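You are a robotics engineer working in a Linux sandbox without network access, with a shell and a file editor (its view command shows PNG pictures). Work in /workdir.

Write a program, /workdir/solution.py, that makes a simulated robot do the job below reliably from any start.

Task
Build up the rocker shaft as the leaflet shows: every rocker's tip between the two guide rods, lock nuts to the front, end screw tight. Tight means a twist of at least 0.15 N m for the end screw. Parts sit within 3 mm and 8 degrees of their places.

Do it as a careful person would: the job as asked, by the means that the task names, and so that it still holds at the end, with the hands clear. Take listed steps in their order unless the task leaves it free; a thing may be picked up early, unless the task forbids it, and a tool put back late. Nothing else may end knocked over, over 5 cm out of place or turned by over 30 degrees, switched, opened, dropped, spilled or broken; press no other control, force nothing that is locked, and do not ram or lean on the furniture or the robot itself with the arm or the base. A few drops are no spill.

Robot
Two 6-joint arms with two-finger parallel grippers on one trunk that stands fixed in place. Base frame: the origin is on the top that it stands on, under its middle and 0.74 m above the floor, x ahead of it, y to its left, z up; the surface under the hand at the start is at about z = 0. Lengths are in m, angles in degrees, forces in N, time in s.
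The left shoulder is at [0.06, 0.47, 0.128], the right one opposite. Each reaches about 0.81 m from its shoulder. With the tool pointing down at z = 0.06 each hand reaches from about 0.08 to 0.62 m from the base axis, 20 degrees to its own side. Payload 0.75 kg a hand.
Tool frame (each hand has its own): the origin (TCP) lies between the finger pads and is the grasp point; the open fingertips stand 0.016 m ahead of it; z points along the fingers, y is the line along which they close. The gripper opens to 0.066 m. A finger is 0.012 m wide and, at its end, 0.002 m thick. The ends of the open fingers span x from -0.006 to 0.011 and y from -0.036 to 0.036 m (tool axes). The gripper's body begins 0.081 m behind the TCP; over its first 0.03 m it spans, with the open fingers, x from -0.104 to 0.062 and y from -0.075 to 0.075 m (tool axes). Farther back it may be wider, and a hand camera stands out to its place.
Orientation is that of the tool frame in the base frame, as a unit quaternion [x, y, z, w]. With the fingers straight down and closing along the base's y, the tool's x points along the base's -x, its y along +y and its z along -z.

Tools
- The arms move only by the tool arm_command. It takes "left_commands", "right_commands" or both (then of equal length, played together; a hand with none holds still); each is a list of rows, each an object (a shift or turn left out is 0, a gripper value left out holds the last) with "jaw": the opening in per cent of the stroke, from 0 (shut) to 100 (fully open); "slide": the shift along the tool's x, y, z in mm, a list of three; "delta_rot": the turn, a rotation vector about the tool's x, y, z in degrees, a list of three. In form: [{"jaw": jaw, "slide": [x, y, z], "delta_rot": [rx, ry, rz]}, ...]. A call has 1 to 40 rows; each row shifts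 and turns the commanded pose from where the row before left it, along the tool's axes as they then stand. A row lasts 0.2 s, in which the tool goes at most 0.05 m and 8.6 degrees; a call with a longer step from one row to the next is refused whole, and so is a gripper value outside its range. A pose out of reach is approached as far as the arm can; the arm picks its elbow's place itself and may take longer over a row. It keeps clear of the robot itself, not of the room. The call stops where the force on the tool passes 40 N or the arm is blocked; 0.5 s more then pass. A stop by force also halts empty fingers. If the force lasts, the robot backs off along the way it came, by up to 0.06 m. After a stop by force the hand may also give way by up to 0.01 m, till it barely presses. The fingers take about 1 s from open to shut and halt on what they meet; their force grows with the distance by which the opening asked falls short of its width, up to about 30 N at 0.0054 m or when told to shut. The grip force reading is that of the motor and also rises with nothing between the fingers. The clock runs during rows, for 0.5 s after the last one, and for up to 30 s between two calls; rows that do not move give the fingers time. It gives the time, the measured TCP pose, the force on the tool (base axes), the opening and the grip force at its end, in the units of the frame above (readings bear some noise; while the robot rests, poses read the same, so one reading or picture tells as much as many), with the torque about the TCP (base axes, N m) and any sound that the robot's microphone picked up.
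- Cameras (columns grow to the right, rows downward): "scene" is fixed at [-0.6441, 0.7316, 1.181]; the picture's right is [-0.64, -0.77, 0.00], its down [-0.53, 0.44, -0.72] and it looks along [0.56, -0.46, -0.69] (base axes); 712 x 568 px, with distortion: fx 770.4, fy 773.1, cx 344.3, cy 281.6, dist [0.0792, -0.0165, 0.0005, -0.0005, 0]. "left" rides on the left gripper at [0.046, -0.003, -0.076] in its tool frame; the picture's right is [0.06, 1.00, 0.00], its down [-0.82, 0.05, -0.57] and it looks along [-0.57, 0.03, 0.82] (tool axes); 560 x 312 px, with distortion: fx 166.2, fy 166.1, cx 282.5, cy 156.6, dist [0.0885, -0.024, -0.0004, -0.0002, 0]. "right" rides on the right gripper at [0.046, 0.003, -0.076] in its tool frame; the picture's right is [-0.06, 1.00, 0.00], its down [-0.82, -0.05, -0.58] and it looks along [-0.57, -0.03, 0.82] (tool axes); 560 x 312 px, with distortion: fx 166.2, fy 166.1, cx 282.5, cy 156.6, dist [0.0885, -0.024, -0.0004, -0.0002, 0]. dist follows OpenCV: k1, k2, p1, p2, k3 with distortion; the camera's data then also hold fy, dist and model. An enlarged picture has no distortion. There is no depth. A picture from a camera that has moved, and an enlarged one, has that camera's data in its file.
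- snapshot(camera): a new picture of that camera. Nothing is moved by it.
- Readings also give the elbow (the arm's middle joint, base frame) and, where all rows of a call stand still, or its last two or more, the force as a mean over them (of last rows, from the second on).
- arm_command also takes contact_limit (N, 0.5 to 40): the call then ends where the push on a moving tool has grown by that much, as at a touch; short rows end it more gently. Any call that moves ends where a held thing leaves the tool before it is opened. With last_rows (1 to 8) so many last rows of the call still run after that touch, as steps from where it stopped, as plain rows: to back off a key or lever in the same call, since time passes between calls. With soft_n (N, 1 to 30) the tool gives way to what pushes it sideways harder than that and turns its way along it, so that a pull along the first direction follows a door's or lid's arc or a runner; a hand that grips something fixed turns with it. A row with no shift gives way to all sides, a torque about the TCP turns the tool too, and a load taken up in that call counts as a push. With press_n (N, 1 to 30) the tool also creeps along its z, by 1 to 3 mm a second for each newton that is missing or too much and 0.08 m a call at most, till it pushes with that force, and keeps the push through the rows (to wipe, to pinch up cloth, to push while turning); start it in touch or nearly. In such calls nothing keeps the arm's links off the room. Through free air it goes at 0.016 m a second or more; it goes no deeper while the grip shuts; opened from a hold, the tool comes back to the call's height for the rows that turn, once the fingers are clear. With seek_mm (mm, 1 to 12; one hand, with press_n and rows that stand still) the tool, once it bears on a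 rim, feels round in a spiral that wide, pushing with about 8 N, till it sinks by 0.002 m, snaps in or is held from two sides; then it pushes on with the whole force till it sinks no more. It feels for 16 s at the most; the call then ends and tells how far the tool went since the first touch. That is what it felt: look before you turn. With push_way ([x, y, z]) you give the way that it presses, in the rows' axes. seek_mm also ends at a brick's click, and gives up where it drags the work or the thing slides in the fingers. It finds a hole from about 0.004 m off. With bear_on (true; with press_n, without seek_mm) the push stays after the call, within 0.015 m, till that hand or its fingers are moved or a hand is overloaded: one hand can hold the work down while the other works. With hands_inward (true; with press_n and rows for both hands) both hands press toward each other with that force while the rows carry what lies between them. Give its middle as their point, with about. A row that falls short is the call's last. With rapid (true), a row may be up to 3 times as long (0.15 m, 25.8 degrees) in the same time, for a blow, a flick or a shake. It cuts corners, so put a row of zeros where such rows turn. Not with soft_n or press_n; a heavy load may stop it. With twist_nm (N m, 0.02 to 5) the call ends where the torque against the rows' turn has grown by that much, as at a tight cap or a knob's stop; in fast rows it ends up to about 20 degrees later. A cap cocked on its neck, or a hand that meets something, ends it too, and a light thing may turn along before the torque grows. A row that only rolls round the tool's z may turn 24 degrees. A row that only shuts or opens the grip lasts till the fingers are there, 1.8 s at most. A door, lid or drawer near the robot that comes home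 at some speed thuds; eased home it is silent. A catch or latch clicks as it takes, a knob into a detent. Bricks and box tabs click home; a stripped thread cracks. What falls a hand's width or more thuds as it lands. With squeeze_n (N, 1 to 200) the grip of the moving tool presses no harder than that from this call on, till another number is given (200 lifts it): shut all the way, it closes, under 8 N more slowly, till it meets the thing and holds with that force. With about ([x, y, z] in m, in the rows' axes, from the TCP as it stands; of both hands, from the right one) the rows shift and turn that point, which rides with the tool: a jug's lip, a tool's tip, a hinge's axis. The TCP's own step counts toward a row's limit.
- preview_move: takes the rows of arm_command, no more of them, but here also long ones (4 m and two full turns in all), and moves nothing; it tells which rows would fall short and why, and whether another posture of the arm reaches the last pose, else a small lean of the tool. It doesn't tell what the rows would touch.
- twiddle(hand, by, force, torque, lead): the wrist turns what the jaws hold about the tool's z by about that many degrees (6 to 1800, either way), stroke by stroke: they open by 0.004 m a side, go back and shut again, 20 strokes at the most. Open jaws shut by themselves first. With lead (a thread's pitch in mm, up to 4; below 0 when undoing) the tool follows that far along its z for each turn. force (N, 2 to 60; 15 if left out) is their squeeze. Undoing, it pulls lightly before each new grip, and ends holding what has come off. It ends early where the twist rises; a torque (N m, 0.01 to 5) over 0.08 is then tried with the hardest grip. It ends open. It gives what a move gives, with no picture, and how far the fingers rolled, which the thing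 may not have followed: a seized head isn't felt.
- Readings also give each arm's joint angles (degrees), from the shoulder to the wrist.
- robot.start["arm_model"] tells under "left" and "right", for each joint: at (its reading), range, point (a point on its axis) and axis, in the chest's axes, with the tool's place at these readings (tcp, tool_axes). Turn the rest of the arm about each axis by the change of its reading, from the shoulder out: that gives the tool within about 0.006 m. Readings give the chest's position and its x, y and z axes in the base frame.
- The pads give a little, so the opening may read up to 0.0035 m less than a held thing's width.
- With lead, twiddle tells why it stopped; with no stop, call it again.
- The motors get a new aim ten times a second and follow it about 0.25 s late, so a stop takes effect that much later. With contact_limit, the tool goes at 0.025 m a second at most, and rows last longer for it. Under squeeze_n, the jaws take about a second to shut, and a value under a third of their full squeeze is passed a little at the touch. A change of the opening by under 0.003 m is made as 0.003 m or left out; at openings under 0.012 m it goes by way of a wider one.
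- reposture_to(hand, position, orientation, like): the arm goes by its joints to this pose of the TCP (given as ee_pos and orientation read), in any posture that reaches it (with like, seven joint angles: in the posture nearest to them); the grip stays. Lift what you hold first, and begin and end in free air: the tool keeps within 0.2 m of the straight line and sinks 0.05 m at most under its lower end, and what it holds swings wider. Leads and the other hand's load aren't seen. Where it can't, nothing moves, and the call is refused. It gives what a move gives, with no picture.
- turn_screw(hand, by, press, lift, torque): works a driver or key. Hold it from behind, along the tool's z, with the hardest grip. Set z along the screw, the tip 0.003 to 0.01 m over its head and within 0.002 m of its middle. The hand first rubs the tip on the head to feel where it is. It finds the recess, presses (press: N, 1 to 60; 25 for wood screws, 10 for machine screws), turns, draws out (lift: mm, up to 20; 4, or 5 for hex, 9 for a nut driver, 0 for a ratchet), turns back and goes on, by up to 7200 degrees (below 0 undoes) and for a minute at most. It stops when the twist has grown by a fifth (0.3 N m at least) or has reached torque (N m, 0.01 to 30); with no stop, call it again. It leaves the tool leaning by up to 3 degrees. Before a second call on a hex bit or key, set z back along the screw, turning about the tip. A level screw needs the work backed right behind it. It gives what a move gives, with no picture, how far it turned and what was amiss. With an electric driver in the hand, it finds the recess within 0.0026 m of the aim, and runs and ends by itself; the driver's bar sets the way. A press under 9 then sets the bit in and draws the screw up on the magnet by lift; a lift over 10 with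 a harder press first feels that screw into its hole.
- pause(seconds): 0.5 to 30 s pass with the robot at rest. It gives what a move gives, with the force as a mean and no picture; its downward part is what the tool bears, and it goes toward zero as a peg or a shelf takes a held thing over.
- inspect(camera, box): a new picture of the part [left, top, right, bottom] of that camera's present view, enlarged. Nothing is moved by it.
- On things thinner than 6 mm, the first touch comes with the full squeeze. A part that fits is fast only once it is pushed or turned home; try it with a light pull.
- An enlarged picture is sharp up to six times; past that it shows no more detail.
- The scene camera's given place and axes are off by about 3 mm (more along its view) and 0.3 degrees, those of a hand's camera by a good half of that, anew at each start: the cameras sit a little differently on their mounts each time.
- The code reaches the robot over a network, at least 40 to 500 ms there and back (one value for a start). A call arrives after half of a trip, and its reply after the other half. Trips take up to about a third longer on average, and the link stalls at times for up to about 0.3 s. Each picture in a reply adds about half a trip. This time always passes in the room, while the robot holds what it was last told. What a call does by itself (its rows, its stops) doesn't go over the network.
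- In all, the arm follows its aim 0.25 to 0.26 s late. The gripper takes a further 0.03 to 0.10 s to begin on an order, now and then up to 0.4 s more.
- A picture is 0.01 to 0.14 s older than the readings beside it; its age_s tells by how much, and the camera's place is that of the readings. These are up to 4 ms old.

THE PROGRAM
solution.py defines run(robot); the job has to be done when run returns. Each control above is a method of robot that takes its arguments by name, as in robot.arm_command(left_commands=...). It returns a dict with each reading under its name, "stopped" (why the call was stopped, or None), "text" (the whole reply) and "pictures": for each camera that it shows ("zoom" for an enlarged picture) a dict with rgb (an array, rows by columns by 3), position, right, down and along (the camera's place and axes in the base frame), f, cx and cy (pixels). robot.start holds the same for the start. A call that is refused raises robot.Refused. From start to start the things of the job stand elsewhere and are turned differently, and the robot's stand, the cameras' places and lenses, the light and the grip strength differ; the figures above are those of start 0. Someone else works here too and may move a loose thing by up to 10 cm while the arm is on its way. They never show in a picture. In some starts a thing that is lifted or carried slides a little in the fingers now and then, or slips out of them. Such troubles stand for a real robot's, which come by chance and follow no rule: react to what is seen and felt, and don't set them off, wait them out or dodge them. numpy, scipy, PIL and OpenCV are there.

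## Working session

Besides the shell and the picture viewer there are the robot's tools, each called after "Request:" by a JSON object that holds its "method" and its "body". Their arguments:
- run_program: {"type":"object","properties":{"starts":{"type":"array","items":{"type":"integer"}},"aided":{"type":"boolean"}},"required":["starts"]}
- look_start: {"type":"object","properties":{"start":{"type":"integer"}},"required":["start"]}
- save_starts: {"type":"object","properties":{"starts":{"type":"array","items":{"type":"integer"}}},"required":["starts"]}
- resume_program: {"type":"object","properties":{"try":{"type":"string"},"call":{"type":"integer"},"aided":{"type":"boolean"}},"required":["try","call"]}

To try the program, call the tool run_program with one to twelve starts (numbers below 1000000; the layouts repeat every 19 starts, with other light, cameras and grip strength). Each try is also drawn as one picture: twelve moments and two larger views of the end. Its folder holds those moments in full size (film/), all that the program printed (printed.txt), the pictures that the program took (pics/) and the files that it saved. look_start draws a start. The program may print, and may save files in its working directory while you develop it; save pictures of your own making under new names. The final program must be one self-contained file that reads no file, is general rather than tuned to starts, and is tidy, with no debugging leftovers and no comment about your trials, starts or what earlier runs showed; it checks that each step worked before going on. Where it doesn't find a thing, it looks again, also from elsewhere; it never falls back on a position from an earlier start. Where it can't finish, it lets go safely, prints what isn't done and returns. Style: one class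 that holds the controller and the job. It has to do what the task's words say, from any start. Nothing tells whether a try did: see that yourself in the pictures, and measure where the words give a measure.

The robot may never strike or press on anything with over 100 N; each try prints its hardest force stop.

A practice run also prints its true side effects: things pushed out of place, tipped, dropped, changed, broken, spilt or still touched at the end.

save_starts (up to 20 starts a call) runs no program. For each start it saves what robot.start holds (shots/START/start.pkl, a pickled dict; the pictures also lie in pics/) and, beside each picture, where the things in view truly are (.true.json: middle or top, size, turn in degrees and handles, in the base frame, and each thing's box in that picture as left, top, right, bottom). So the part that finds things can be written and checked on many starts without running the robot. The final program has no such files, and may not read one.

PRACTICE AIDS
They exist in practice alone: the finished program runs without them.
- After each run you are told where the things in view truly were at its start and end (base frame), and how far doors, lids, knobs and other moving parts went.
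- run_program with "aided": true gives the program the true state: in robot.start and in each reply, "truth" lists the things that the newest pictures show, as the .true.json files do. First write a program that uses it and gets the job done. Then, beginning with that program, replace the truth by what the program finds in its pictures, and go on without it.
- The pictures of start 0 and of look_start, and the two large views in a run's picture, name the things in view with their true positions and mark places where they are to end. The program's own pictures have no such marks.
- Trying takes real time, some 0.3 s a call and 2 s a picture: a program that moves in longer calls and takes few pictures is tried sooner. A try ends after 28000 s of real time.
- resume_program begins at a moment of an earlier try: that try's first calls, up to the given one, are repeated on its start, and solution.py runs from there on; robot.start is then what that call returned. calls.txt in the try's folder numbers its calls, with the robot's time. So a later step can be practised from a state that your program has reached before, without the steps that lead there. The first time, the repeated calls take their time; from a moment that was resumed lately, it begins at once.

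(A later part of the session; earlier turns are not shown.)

View /workdir/v/m0.png

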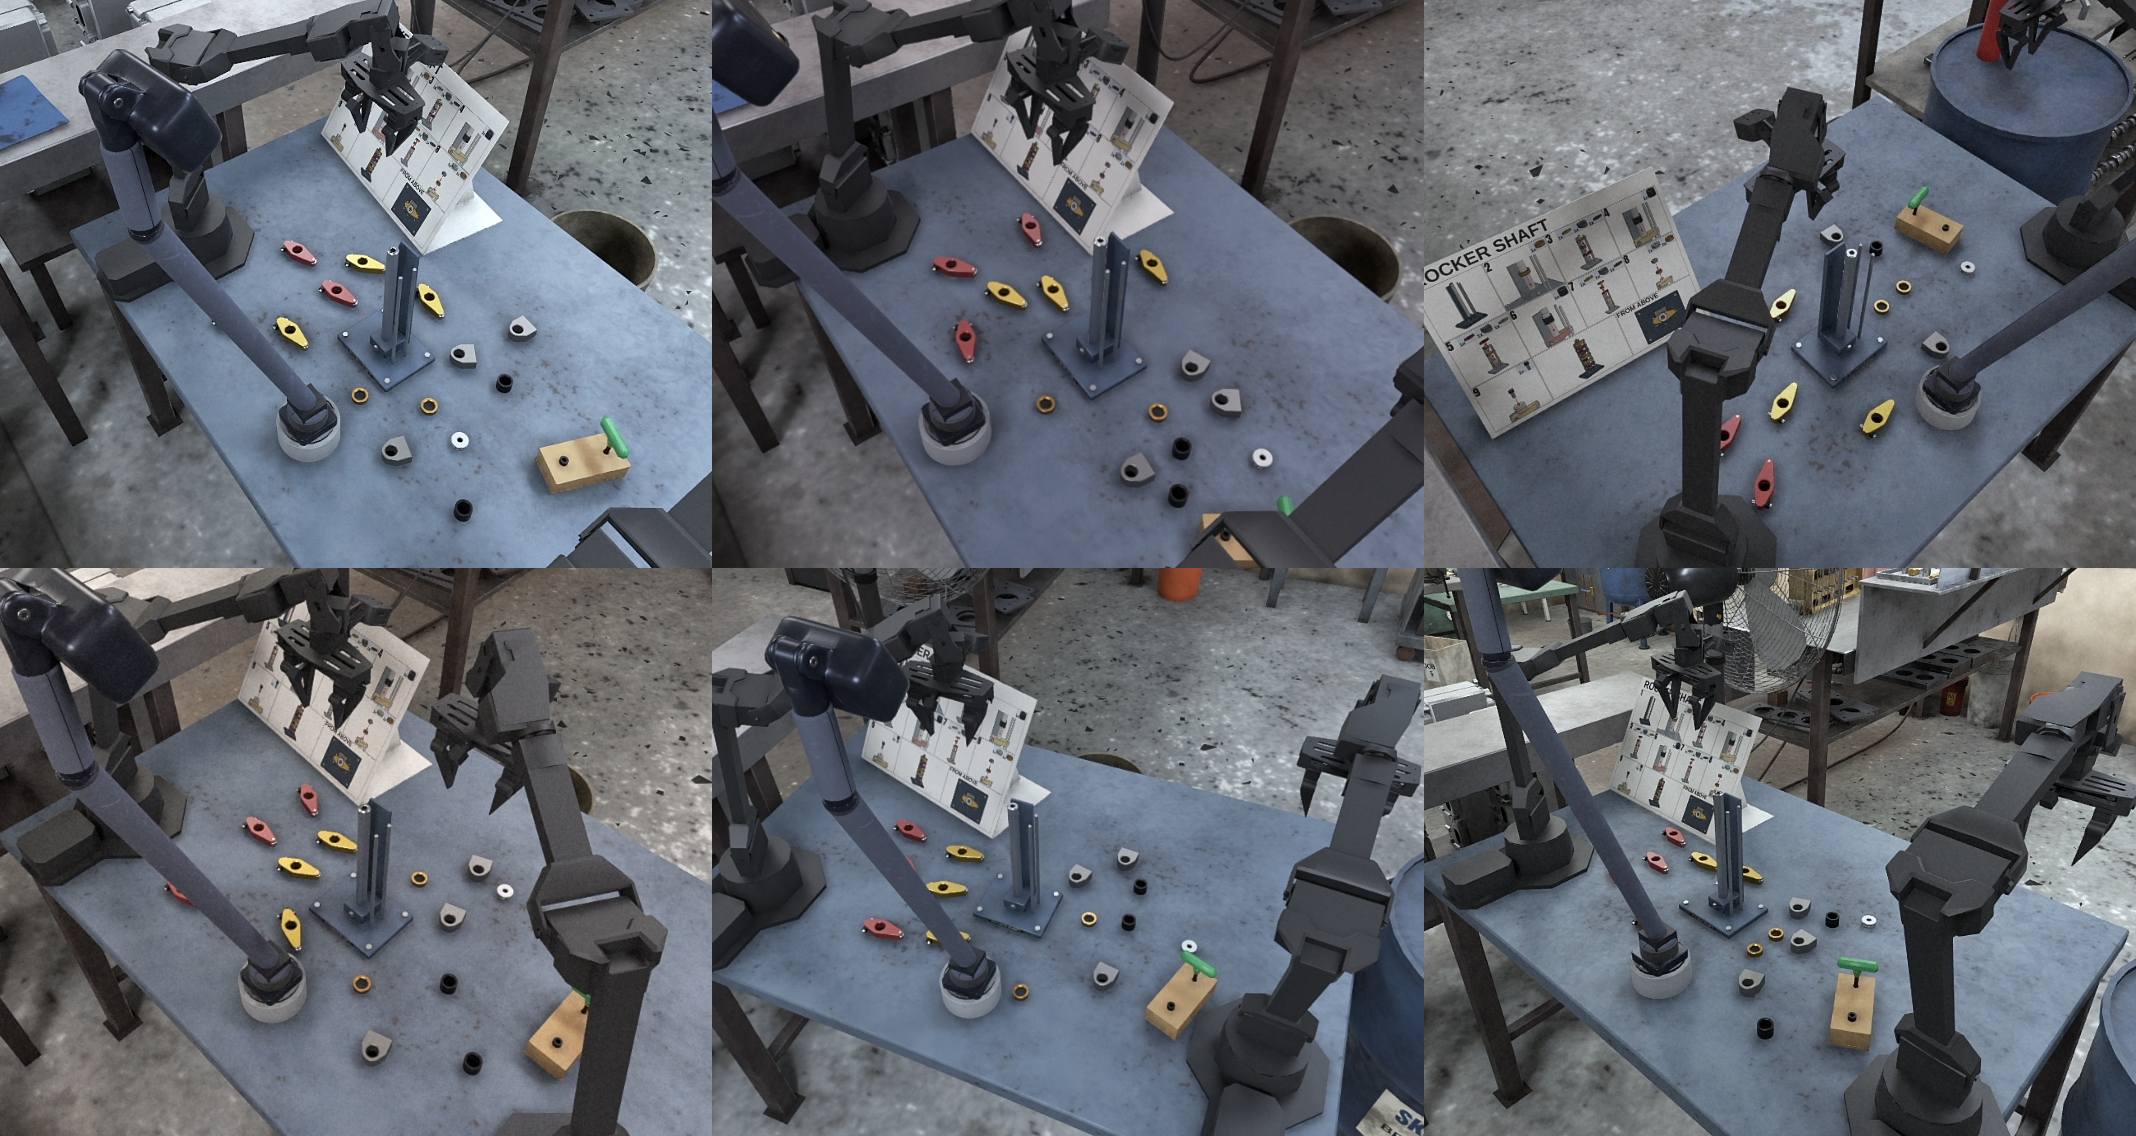

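View /workdir/v/m1.png

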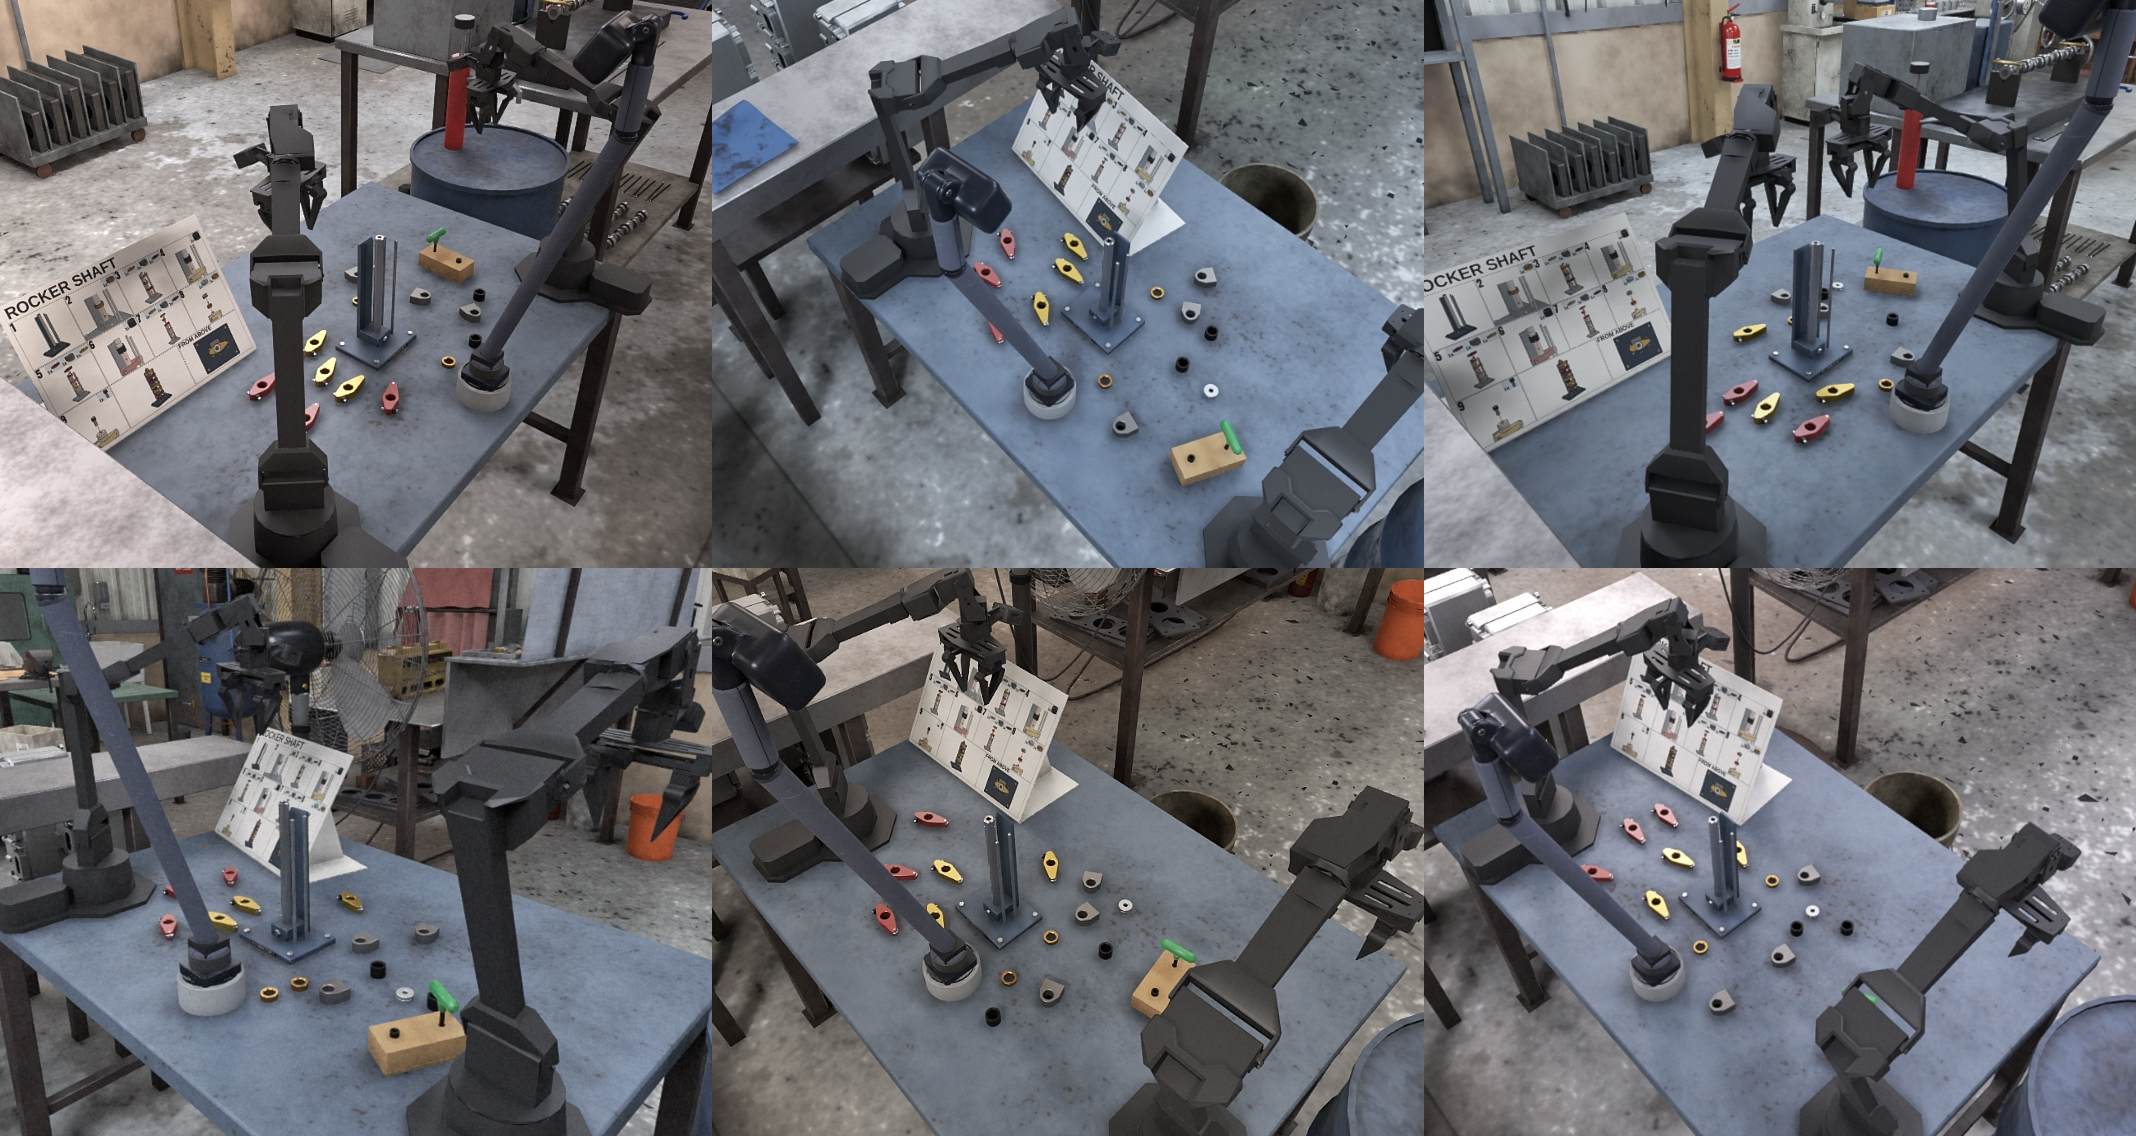

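View /workdir/v/m2.png

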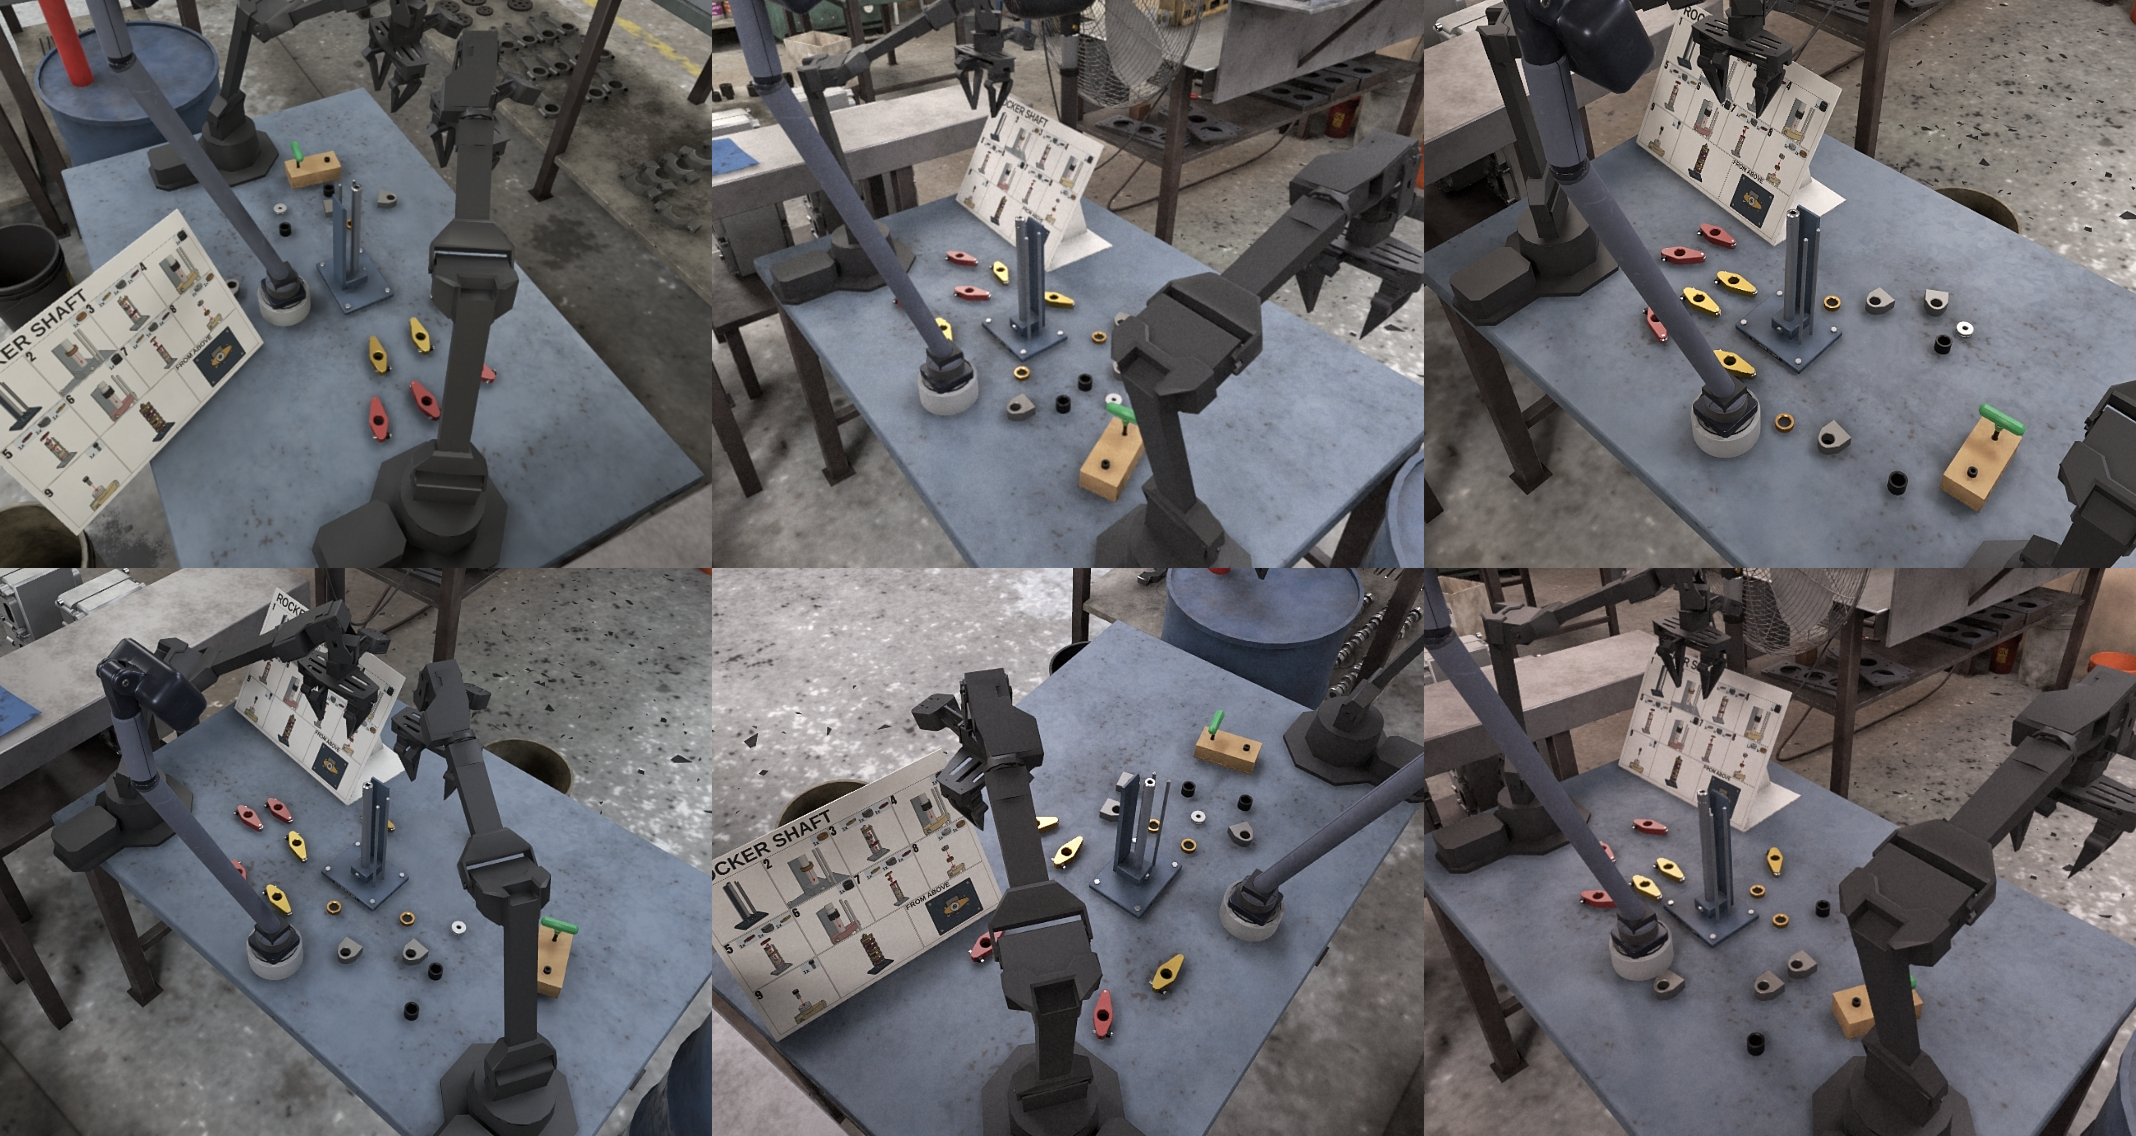

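```bash
cd /workdir; python3 -c "
import json,collections,pickle,numpy as np
d=collections.defaultdict(list)
for i in range(19):
    seen=set()
    for c in ['scene','left','right']:
        t=json.load(open(f'shots/{i}/pics/000_{c}.true.json'))['things']
        for x in t:
            k=(x['name'],tuple(x['centre']))
            if k in seen: continue
            seen.add(k); d[x['name']].append(x['centre']+x['size']+[x['yaw']])
            if x['name'] in('leaflet','screw block') or len(set(x)-{'name','centre','size','yaw','tilt','foot_top_z','box'}): print(i,x)
np.set_printoptions(suppress=True,linewidth=200)
for k,v in d.items():
    v=np.array(v); print(k,len(v),v.min(0),v.max(0))
"; python3 -c "
import numpy,scipy,cv2,PIL; print(numpy.__version__,scipy.__version__,cv2.__version__,PIL.__version__)
import pkgutil; print([m.name for m in pkgutil.iter_modules() if 'site-packages' in str(m.module_finder)])"
```

```text
1 {'name': 'screw block', 'centre': [0.305, -0.294, 0.018], 'size': [0.06, 0.12, 0.036], 'yaw': -112.0, 'tilt': 0, 'foot_top_z': [0.0, 0.036], 'box': [534, 432, 631, 496]}
3 {'name': 'screw block', 'centre': [0.28, -0.278, 0.018], 'size': [0.06, 0.12, 0.036], 'yaw': -79.0, 'tilt': 0, 'foot_top_z': [0.0, 0.036], 'box': [470, 205, 540, 255]}
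8 {'name': 'leaflet', 'centre': [0.449, 0.325, 0.133], 'size': [0.42, 0.193, 0.265], 'yaw': -98.0, 'tilt': 0, 'foot_top_z': [0.0, 0.265], 'box': [300, 47, 477, 257]}
11 {'name': 'leaflet', 'centre': [0.438, 0.43, 0.133], 'size': [0.42, 0.193, 0.265], 'yaw': -89.0, 'tilt': 0, 'foot_top_z': [0.0, 0.265], 'box': [195, 55, 367, 256]}
12 {'name': 'leaflet', 'centre': [0.44, 0.412, 0.133], 'size': [0.42, 0.193, 0.265], 'yaw': -82.0, 'tilt': 0, 'foot_top_z': [0.0, 0.265], 'box': [186, 69, 368, 258]}
13 {'name': 'screw block', 'centre': [0.206, 0.324, 0.018], 'size': [0.06, 0.12, 0.036], 'yaw': 83.0, 'tilt': 0, 'foot_top_z': [0.0, 0.036], 'box': [285, 151, 341, 189]}
14 {'name': 'leaflet', 'centre': [0.466, 0.4, 0.133], 'size': [0.42, 0.193, 0.265], 'yaw': -92.0, 'tilt': 0, 'foot_top_z': [0.0, 0.265], 'box': [243, 91, 401, 273]}
thrust collar 37 [   0.028   -0.138    0.005    0.028    0.028    0.01  -123.   ] [  0.368   0.138   0.005   0.028   0.028   0.01  108.   ]
exhaust rocker 56 [  -0.02    -0.301    0.008    0.078    0.034    0.016 -127.   ] [  0.356   0.357   0.008   0.078   0.034   0.016 118.   ]
shaft pedestal 57 [  -0.086   -0.201    0.01     0.038    0.042    0.02  -128.   ] [  0.48    0.196   0.01    0.038   0.042   0.02  119.   ]
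intake rocker 57 [   0.047   -0.185    0.008    0.078    0.034    0.016 -130.   ] [  0.439   0.244   0.008   0.078   0.034   0.016 130.   ]
spacer sleeve 37 [  -0.002   -0.288    0.01     0.026    0.026    0.02  -130.   ] [ 0.386  0.253  0.01   0.026  0.026  0.02  97.   ]
shaft end cap 19 [   0.091   -0.319    0.006    0.028    0.028    0.011 -118.   ] [  0.415   0.248   0.006   0.028   0.028   0.011 125.   ]
end screw 18 [   0.079   -0.388    0.031    0.013    0.013    0.026 -124.   ] [ 0.29   0.32   0.031  0.013  0.013  0.026 83.   ]
hex key 16 [   0.145   -0.379    0.048    0.064    0.016    0.084 -124.   ] [ 0.355  0.329  0.048  0.064  0.016  0.084 83.   ]
screw block 3 [   0.206   -0.294    0.018    0.06     0.12     0.036 -112.   ] [ 0.305  0.324  0.018  0.06   0.12   0.036 83.   ]
leaflet 4 [  0.438   0.325   0.133   0.42    0.193   0.265 -98.   ] [  0.466   0.43    0.133   0.42    0.193   0.265 -82.   ]
2.3.5 1.16.1 4.12.0 12.3.0
['OpenGL', 'PIL', 'absl', 'etils', 'fsspec', 'glfw', 'importlib_resources', 'mujoco', 'numpy', 'scipy', 'typing_extensions', 'zipp']
```

```bash
cd /workdir; cat > solution.py <<'EOF'
import numpy as np, cv2
from scipy.spatial.transform import Rotation as Rot

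def save(r, name, key='zoom'):
    p = r['pictures'][key]
    cv2.imwrite(name + '.png', p['rgb'][:, :, ::-1])
    print(name, p['rgb'].shape, {k: v for k, v in p.items() if k != 'rgb'})

def run(robot):
    r = robot.reposture_to(hand='left', position=[0.06, 0.2, 0.33], orientation=[0, 1, 0, 0])
    print(r['text'])
    r = robot.snapshot(camera='scene')
    print(r['text'])
    save(r, 'a_scene', 'scene')
    r = robot.inspect(camera='scene', box=[0, 200, 290, 460]); save(r, 'a_leaf')
    print(r['text'])
    for i, (x, y) in enumerate([(0, 270), (80, 240), (150, 220), (10, 330), (90, 310), (170, 290), (60, 370)]):
        r = robot.inspect(camera='scene', box=[x, y, x + 110, y + 90]); save(r, f'a_leaf{i}')
    r = robot.inspect(camera='scene', box=[310, 220, 450, 380]); save(r, 'a_jig')
EOF
```

```text
(no output)
```

Request:
{"method": "run_program", "body": {"starts": [7], "aided": true}}

```text
start 7: the program crashed; ended at 0 s after 1 calls; force stops 0; side effects: none; picture: runs/002_start7/film.png
truly, at the start (base frame, m): thrust collar middle [0.097, -0.033, 0.005], turned -120.0 degrees; exhaust rocker middle [0.124, 0.127, 0.008], turned -63.0 degrees; shaft pedestal middle [0.143, -0.201, 0.01], turned -114.0 degrees; intake rocker middle [0.2, 0.155, 0.008], turned -93.0 degrees; spacer sleeve middle [0.088, -0.121, 0.01], turned -106.0 degrees; intake rocker middle [0.267, 0.147, 0.008], turned -75.0 degrees; shaft pedestal middle [0.264, -0.183, 0.01], turned -77.0 degrees; exhaust rocker middle [0.211, 0.269, 0.008], turned -80.0 degrees; spacer sleeve middle [0.167, -0.272, 0.01], turned -98.0 degrees; exhaust rocker middle [0.334, 0.253, 0.008], turned -87.0 degrees; shaft pedestal middle [0.431, -0.16, 0.01], turned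 -104.0 degrees; intake rocker middle [0.342, 0.09, 0.008], turned -79.0 degrees; thrust collar middle [0.368, -0.086, 0.005], turned -73.0 degrees; shaft end cap middle [0.415, -0.227, 0.006], turned -56.0 degrees; end screw middle [0.257, -0.327, 0.031], turned -95.0 degrees; hex key middle [0.327, -0.332, 0.048], turned -95.0 degrees
truly, at the end (base frame, m): thrust collar middle [0.097, -0.033, 0.005], turned -120.0 degrees; exhaust rocker middle [0.124, 0.127, 0.008], turned -63.0 degrees; shaft pedestal middle [0.143, -0.201, 0.01], turned -114.0 degrees; intake rocker middle [0.2, 0.155, 0.008], turned -93.0 degrees; spacer sleeve middle [0.088, -0.121, 0.01], turned -106.0 degrees; intake rocker middle [0.267, 0.147, 0.008], turned -75.0 degrees; shaft pedestal middle [0.264, -0.183, 0.01], turned -77.0 degrees; exhaust rocker middle [0.211, 0.269, 0.008], turned -80.0 degrees; spacer sleeve middle [0.167, -0.272, 0.01], turned -98.0 degrees; exhaust rocker middle [0.334, 0.253, 0.008], turned -87.0 degrees; shaft pedestal middle [0.431, -0.16, 0.01], turned -104.0 degrees; intake rocker middle [0.342, 0.09, 0.008], turned -79.0 degrees; thrust collar middle [0.368, -0.086, 0.005], turned -73.0 degrees; shaft end cap middle [0.415, -0.227, 0.006], turned -56.0 degrees; end screw middle [0.257, -0.327, 0.031], turned -95.0 degrees; hex key middle [0.327, -0.332, 0.048], turned -95.0 degrees
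Traceback (most recent call last):
  File "solution.py", line 10, in run
    r = robot.reposture_to(hand='left', position=[0.06, 0.2, 0.33], orientation=[0, 1, 0, 0])
Refused: it found no way there; nothing moved
```

```bash
cd /workdir; ls runs/002_start7; cat > solution.py <<'EOF'
import numpy as np, cv2, pickle
from scipy.spatial.transform import Rotation as Rot

def save(r, name, key='zoom'):
    p = r['pictures'][key]
    cv2.imwrite(name + '.png', p['rgb'][:, :, ::-1])
    print(name, p['rgb'].shape, {k: v for k, v in p.items() if k != 'rgb'})

def run(robot):
    r = robot.arm_command(left_commands=[{'slide': [15, -5, 0]}]*18)
    print(r['text']); print(r.keys(), r['pictures'].keys())
    r = robot.snapshot(camera='scene')
    print(r['text'])
    save(r, 'a_scene', 'scene')
    r = robot.inspect(camera='scene', box=[0, 200, 290, 460]); save(r, 'a_leaf')
    print(r['text'])
    for i, (x, y) in enumerate([(0, 290), (70, 260), (140, 220), (20, 340), (90, 320), (165, 290), (60, 370)]):
        r = robot.inspect(camera='scene', box=[x, y, x + 110, y + 90]); save(r, f'a_leaf{i}')
    r = robot.inspect(camera='scene', box=[310, 220, 450, 380]); save(r, 'a_jig')
    r = robot.preview_move(left_commands=[{'slide': [15, -5, 0]}]*18)
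    print(r)
EOF
```

```text
film
film.png
pics
printed.txt
solution.py
```

Request:
{"method": "run_program", "body": {"starts": [7], "aided": true}}

```text
start 7: the program ran to its end; ended at 9 s after 12 calls; force stops 0; side effects: none; picture: runs/003_start7/film.png
truly, at the start (base frame, m): thrust collar middle [0.097, -0.033, 0.005], turned -120.0 degrees; exhaust rocker middle [0.124, 0.127, 0.008], turned -63.0 degrees; shaft pedestal middle [0.143, -0.201, 0.01], turned -114.0 degrees; intake rocker middle [0.2, 0.155, 0.008], turned -93.0 degrees; spacer sleeve middle [0.088, -0.121, 0.01], turned -106.0 degrees; intake rocker middle [0.267, 0.147, 0.008], turned -75.0 degrees; shaft pedestal middle [0.264, -0.183, 0.01], turned -77.0 degrees; exhaust rocker middle [0.211, 0.269, 0.008], turned -80.0 degrees; spacer sleeve middle [0.167, -0.272, 0.01], turned -98.0 degrees; exhaust rocker middle [0.334, 0.253, 0.008], turned -87.0 degrees; shaft pedestal middle [0.431, -0.16, 0.01], turned -104.0 degrees; intake rocker middle [0.342, 0.09, 0.008], turned -79.0 degrees; thrust collar middle [0.368, -0.086, 0.005], turned -73.0 degrees; shaft end cap middle [0.415, -0.227, 0.006], turned -56.0 degrees; end screw middle [0.257, -0.327, 0.031], turned -95.0 degrees; hex key middle [0.327, -0.332, 0.048], turned -95.0 degrees
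truly, at the end (base frame, m): thrust collar middle [0.097, -0.033, 0.005], turned -120.0 degrees; exhaust rocker middle [0.124, 0.127, 0.008], turned -63.0 degrees; shaft pedestal middle [0.143, -0.201, 0.01], turned -114.0 degrees; intake rocker middle [0.2, 0.155, 0.008], turned -93.0 degrees; spacer sleeve middle [0.088, -0.121, 0.01], turned -106.0 degrees; intake rocker middle [0.267, 0.147, 0.008], turned -75.0 degrees; shaft pedestal middle [0.264, -0.183, 0.01], turned -77.0 degrees; exhaust rocker middle [0.211, 0.269, 0.008], turned -80.0 degrees; spacer sleeve middle [0.167, -0.272, 0.01], turned -98.0 degrees; exhaust rocker middle [0.334, 0.253, 0.008], turned -87.0 degrees; shaft pedestal middle [0.431, -0.16, 0.01], turned -104.0 degrees; intake rocker middle [0.342, 0.09, 0.008], turned -79.0 degrees; thrust collar middle [0.368, -0.086, 0.005], turned -73.0 degrees; shaft end cap middle [0.415, -0.227, 0.006], turned -56.0 degrees; end screw middle [0.257, -0.327, 0.031], turned -95.0 degrees; hex key middle [0.327, -0.332, 0.048], turned -95.0 degrees
 6, 7, 8, 9, 10, 11, 12, 13, 14, 15, 16, 17, 18 (row 1: the arm would meet the robot's body; short by 0.016 m and 0.0 degrees; no clear posture reaches the last pose from here)", 'truth': [{'name': 'thrust collar', 'centre': [0.097, -0.033, 0.005], 'size': [0.028, 0.028, 0.01], 'yaw': -120.0, 'tilt': 0, 'foot_top_z': [0.0, 0.01]}, {'name': 'exhaust rocker', 'centre': [0.124, 0.127, 0.008], 'size': [0.078, 0.034, 0.016], 'yaw': -63.0, 'tilt': 0, 'foot_top_z': [0.0, 0.016]}, {'name': 'shaft pedestal', 'centre': [0.143, -0.201, 0.01], 'size': [0.038, 0.042, 0.02], 'yaw': -114.0, 'tilt': 0, 'foot_top_z': [0.0, 0.02]}, {'name': 'intake rocker', 'centre': [0.2, 0.155, 0.008], 'size': [0.078, 0.034, 0.016],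 'yaw': -93.0, 'tilt': 0, 'foot_top_z': [0.0, 0.016]}, {'name': 'spacer sleeve', 'centre': [0.088, -0.121, 0.01], 'size': [0.026, 0.026, 0.02], 'yaw': -106.0, 'tilt': 0, 'foot_top_z': [0.0, 0.02]}, {'name': 'intake rocker', 'centre': [0.267, 0.147, 0.008], 'size': [0.078, 0.034, 0.016], 'yaw': -75.0, 'tilt': 0, 'foot_top_z': [0.0, 0.016]}, {'name': 'shaft pedestal', 'centre': [0.264, -0.183, 0.01], 'size': [0.038, 0.042, 0.02], 'yaw': -77.0, 'tilt': 0, 'foot_top_z': [0.0, 0.02]}, {'name': 'exhaust rocker', 'centre': [0.211, 0.269, 0.008], 'size': [0.078, 0.034, 0.016], 'yaw': -80.0, 'tilt': 0, 'foot_top_z': [0.0, 0.016]}, {'name': 'spacer sleeve', 'centre': [0.167, -0.272, 0.01], 'size': [0.026, 0.026, 0.02], 'yaw': -98.0, 'tilt': 0, 'foot_top_z': [0.0, 0.02]}, {'name': 'exhaust rocker', 'centre': [0.334, 0.253, 0.008], 'size': [0.078, 0.034, 0.016], 'yaw': -87.0, 'tilt': 0, 'foot_top_z': [0.0, 0.016]}, {'name': 'shaft pedestal', 'centre': [0.431, -0.16, 0.01], 'size': [0.038, 0.042, 0.02], 'yaw': -104.0, 'tilt': 0, 'foot_top_z': [0.0, 0.02]}, {'name': 'intake rocker', 'centre': [0.342, 0.09, 0.008], 'size': [0.078, 0.034, 0.016], 'yaw': -79.0, 'tilt': 0, 'foot_top_z': [0.0, 0.016]}, {'name': 'thrust collar', 'centre': [0.368, -0.086, 0.005], 'size': [0.028, 0.028, 0.01], 'yaw': -73.0, 'tilt': 0, 'foot_top_z': [0.0, 0.01]}, {'name': 'shaft end cap', 'centre': [0.415, -0.227, 0.006], 'size': [0.028, 0.028, 0.011], 'yaw': -56.0, 'tilt': 0, 'foot_top_z': [0.0, 0.011]}, {'name': 'end screw', 'centre': [0.257, -0.327, 0.031], 'size': [0.013, 0.013, 0.026], 'yaw': -95.0, 'tilt': 0, 'foot_top_z': [0.018, 0.044]}, {'name': 'hex key', 'centre': [0.327, -0.332, 0.048], 'size': [0.064, 0.016, 0.084], 'yaw': -95.0, 'tilt': 0, 'foot_top_z': [0.006, 0.09]}], 'pictures': {}}
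```

```bash
cd /workdir/runs/003_start7; ls . pics; cut -c1-700 printed.txt | head -60; cat calls.txt
```

```text
.:
a_jig.png
a_leaf.png
a_leaf0.png
a_leaf1.png
a_leaf2.png
a_leaf3.png
a_leaf4.png
a_leaf5.png
a_leaf6.png
a_scene.png
calls.txt
film
film.png
pics
printed.txt
solution.py

pics:
000_left.json
000_left.png
000_right.json
000_right.png
000_scene.json
000_scene.png
002_scene.json
002_scene.png
003_zoom.json
003_zoom.png
004_zoom.json
004_zoom.png
005_zoom.json
005_zoom.png
006_zoom.json
006_zoom.png
007_zoom.json
007_zoom.png
008_zoom.json
008_zoom.png
009_zoom.json
009_zoom.png
010_zoom.json
010_zoom.png
011_zoom.json
011_zoom.png
time_s: 3.1
left_ee_pos: [0.1449, 0.1187, 0.3302]
left_orientation: [0.003, 1.0, 0.014, -0.004]
left_ft_force: [1.4, -2.1, 0.7]
left_torque: [-0.01, -0.04, -0.1]
left_gripper_width: 0.0659
left_gripper_force: 0.0
left_joint angles: [76.4, 5.3, 0.0, 63.4, 0.1, 112.9, 76.1]
left_elbow: [0.0811, 0.385, 0.4208]
left hand out of reach, approached as far as the arm can: row 12 (row 12: the arm would meet the robot's body; short by 0.016 m and 0.0 degrees)
right_ee_pos: [0.2998, -0.4706, 0.324]
right_orientation: [-0.002, 1.0, 0.0, -0.01]
right_ft_force: [-0.4, 0.1, -1.8]
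right_torque: [0.07, -0.07, 0.05]
right_gripper_width: 0.0659
right_gripper_force: 0.1
right_joint angles: [-0.1, -19.1, 0.0, 91.1, 0.0, 109.1, -0.3]
right_elbow: [0.0179, -0.4701, 0.431]
left joints allow a turn about the tool's z of: [250.0, -90.0]
chest position: [-0.0002, -0.0001, 0.1279]
chest axes: [[1.0, 0.0, 0.0], [0.0, 1.0, 0.0], [0.0, 0.0, 1.0]]
dict_keys(['stopped', 'text', 'time_s', 'left_ee_pos', 'left_orientation', 'left_ft_force', 'left_torque', 'left_gripper_width', 'left_gripper_force', 'left_joint angles', 'left_elbow', 'left hand out of reach, approached as far as the arm can', 'right_ee_pos', 'right_orientation', 'right_ft_force', 'right_torque', 'right_gripper_width', 'right_gripper_force', 'right_joint angles', 'right_elbow', "left joints allow a turn about the tool's z of", 'chest position', 'chest axes', 'truth', 'pictures']) dict_keys([])
taken
a_scene (568, 712, 3) {'position': array([-0.4796,  1.0358,  1.0033]), 'right': array([-0.7797, -0.6262,  0.    ]), 'down': array([-0.3463,  0.4312, -0.8332]), 'along': array([ 0.5217, -0.6496, -0.553 ]), 'f': 770.4, 'cx': 344.3, 'cy': 281.6, 'fy': 773.1, 'dist': array([ 0.0792, -0.0165,  0.0005, -0.0005,  0.    ]), 'model': 'radial', 'age_s': 0.112}
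a_leaf (571, 712, 3) {'position': array([-0.4796,  1.0358,  1.0033]), 'right': array([-0.7797, -0.6262,  0.    ]), 'down': array([-0.3463,  0.4312, -0.8332]), 'along': array([ 0.5217, -0.6496, -0.553 ]), 'f': 1703.3, 'cx': 790.3, 'cy': 179.6, 'age_s': 0.114}
2.21 times; it has an f, cx and cy of its own
a_leaf0 (571, 712, 3) {'position': array([-0.4796,  1.0358,  1.0033]), 'right': array([-0.7797, -0.6262,  0.    ]), 'down': array([-0.3463,  0.4312, -0.8332]), 'along': array([ 0.5217, -0.6496, -0.553 ]), 'f': 4943.9, 'cx': 2188.9, 'cy': -52.7, 'age_s': 0.109}
a_leaf1 (571, 712, 3) {'position': array([-0.4796,  1.0358,  1.0033]), 'right': array([-0.7797, -0.6262,  0.    ]), 'down': array([-0.3463,  0.4312, -0.8332]), 'along': array([ 0.5217, -0.6496, -0.553 ]), 'f': 4925.7, 'cx': 1746.9, 'cy': 137.1, 'age_s': 0.111}
a_leaf2 (571, 712, 3) {'position': array([-0.4796,  1.0358,  1.0033]), 'right': array([-0.7797, -0.6262,  0.    ]), 'down': array([-0.3463,  0.4312, -0.8332]), 'along': array([ 0.5217, -0.6496, -0.553 ]), 'f': 4912.2, 'cx': 1303.6, 'cy': 390.6, 'age_s': 0.083}
a_leaf3 (571, 712, 3) {'position': array([-0.4796,  1.0358,  1.0033]), 'right': array([-0.7797, -0.6262,  0.    ]), 'down': array([-0.3463,  0.4312, -0.8332]), 'along': array([ 0.5217, -0.6496, -0.553 ]), 'f': 4934.8, 'cx': 2059.9, 'cy': -367.4, 'age_s': 0.089}
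a_leaf4 (571, 712, 3) {'position': array([-0.4796,  1.0358,  1.0033]), 'right': array([-0.7797, -0.6262,  0.    ]), 'down': array([-0.3463,  0.4312, -0.8332]), 'along': array([ 0.5217, -0.6496, -0.553 ]), 'f': 4921.2, 'cx': 1619.3, 'cy': -242.4, 'age_s': 0.101}
a_leaf5 (571, 712, 3) {'position': array([-0.4796,  1.0358,  1.0033]), 'right': array([-0.7797, -0.6262,  0.    ]), 'down': array([-0.3463,  0.4312, -0.8332]), 'along': array([ 0.5217, -0.6496, -0.553 ]), 'f': 4912.2, 'cx': 1145.4, 'cy': -52.9, 'age_s': 0.11}
a_leaf6 (571, 712, 3) {'position': array([-0.4796,  1.0358,  1.0033]), 'right': array([-0.7797, -0.6262,  0.    ]), 'down': array([-0.3463,  0.4312, -0.8332]), 'along': array([ 0.5217, -0.6496, -0.553 ]), 'f': 4925.7, 'cx': 1806.7, 'cy': -556.3, 'age_s': 0.089}
a_jig (571, 712, 3) {'position': array([-0.4796,  1.0358,  1.0033]), 'right': array([-0.7797, -0.6262,  0.    ]), 'down': array([-0.3463,  0.4312, -0.8332]), 'along': array([ 0.5217, -0.6496, -0.553 ]), 'f': 2761.9, 'cx': 228.2, 'cy': 219.8, 'age_s': 0.101}
{'stopped': None, 'text': "left hand would fall short: row 1, 2, 3, 4, 5, 6, 7, 8, 9, 10, 11, 12, 13, 14, 15, 16, 17, 18 (row 1: the arm would meet the robot's body; short by 0.016 m and 0.0 degrees; no clear posture reaches the last pose from here)", 'left hand would fall short': "row 1, 2, 3, 4, 5, 6, 7, 8, 9, 10, 11, 12, 13, 14, 15, 16, 17, 18 (row 1: the arm would meet the robot's body; short by 0.016 m and 0.0 degrees; no clear posture reaches the last pose from here)", 'truth': [{'name': 'thrust collar', 'centre': [0.097, -0.033, 0.005], 'size': [0.028, 0.028, 0.01], 'yaw': -120.0, 'tilt': 0, 'foot_top_z': [0.0, 0.01]}, {'name': 'exhaust rocker', 'centre': [0.124, 0.127, 0.008], 'size'
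1 3.1 s arm_command
2 3.5 s snapshot
3 4.0 s inspect
4 4.5 s inspect
5 5.0 s inspect
6 5.6 s inspect
7 6.3 s inspect
8 6.8 s inspect
9 7.3 s inspect
10 7.8 s inspect
11 8.3 s inspect
12 8.9 s preview_move
```

View /workdir/runs/003_start7/a_leaf.png

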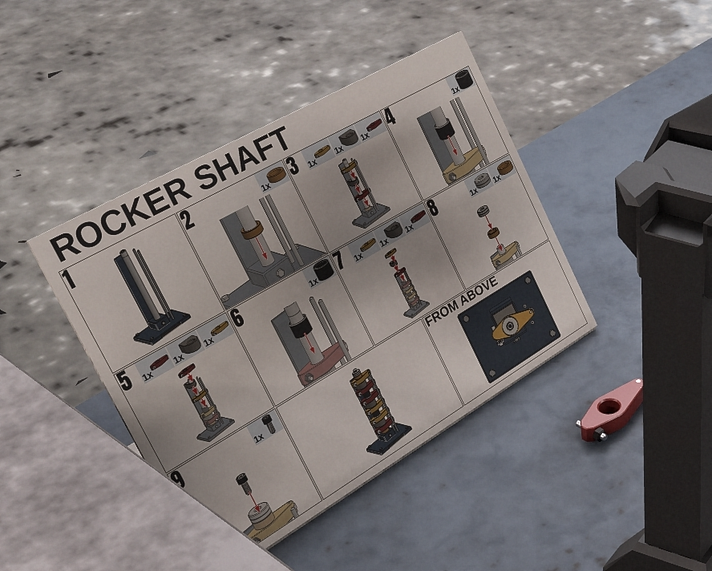

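```bash
cd /workdir/runs/003_start7; python3 -c "
import cv2,numpy as np
ims=[cv2.imread(f'a_leaf{i}.png') for i in range(7)]+[cv2.imread('a_jig.png')]
cv2.imwrite('/workdir/v/a.png',np.vstack([np.hstack(ims[:3]),np.hstack(ims[3:6])]))
cv2.imwrite('/workdir/v/b.png',np.hstack(ims[6:]))
"
```

```text
(no output)
```

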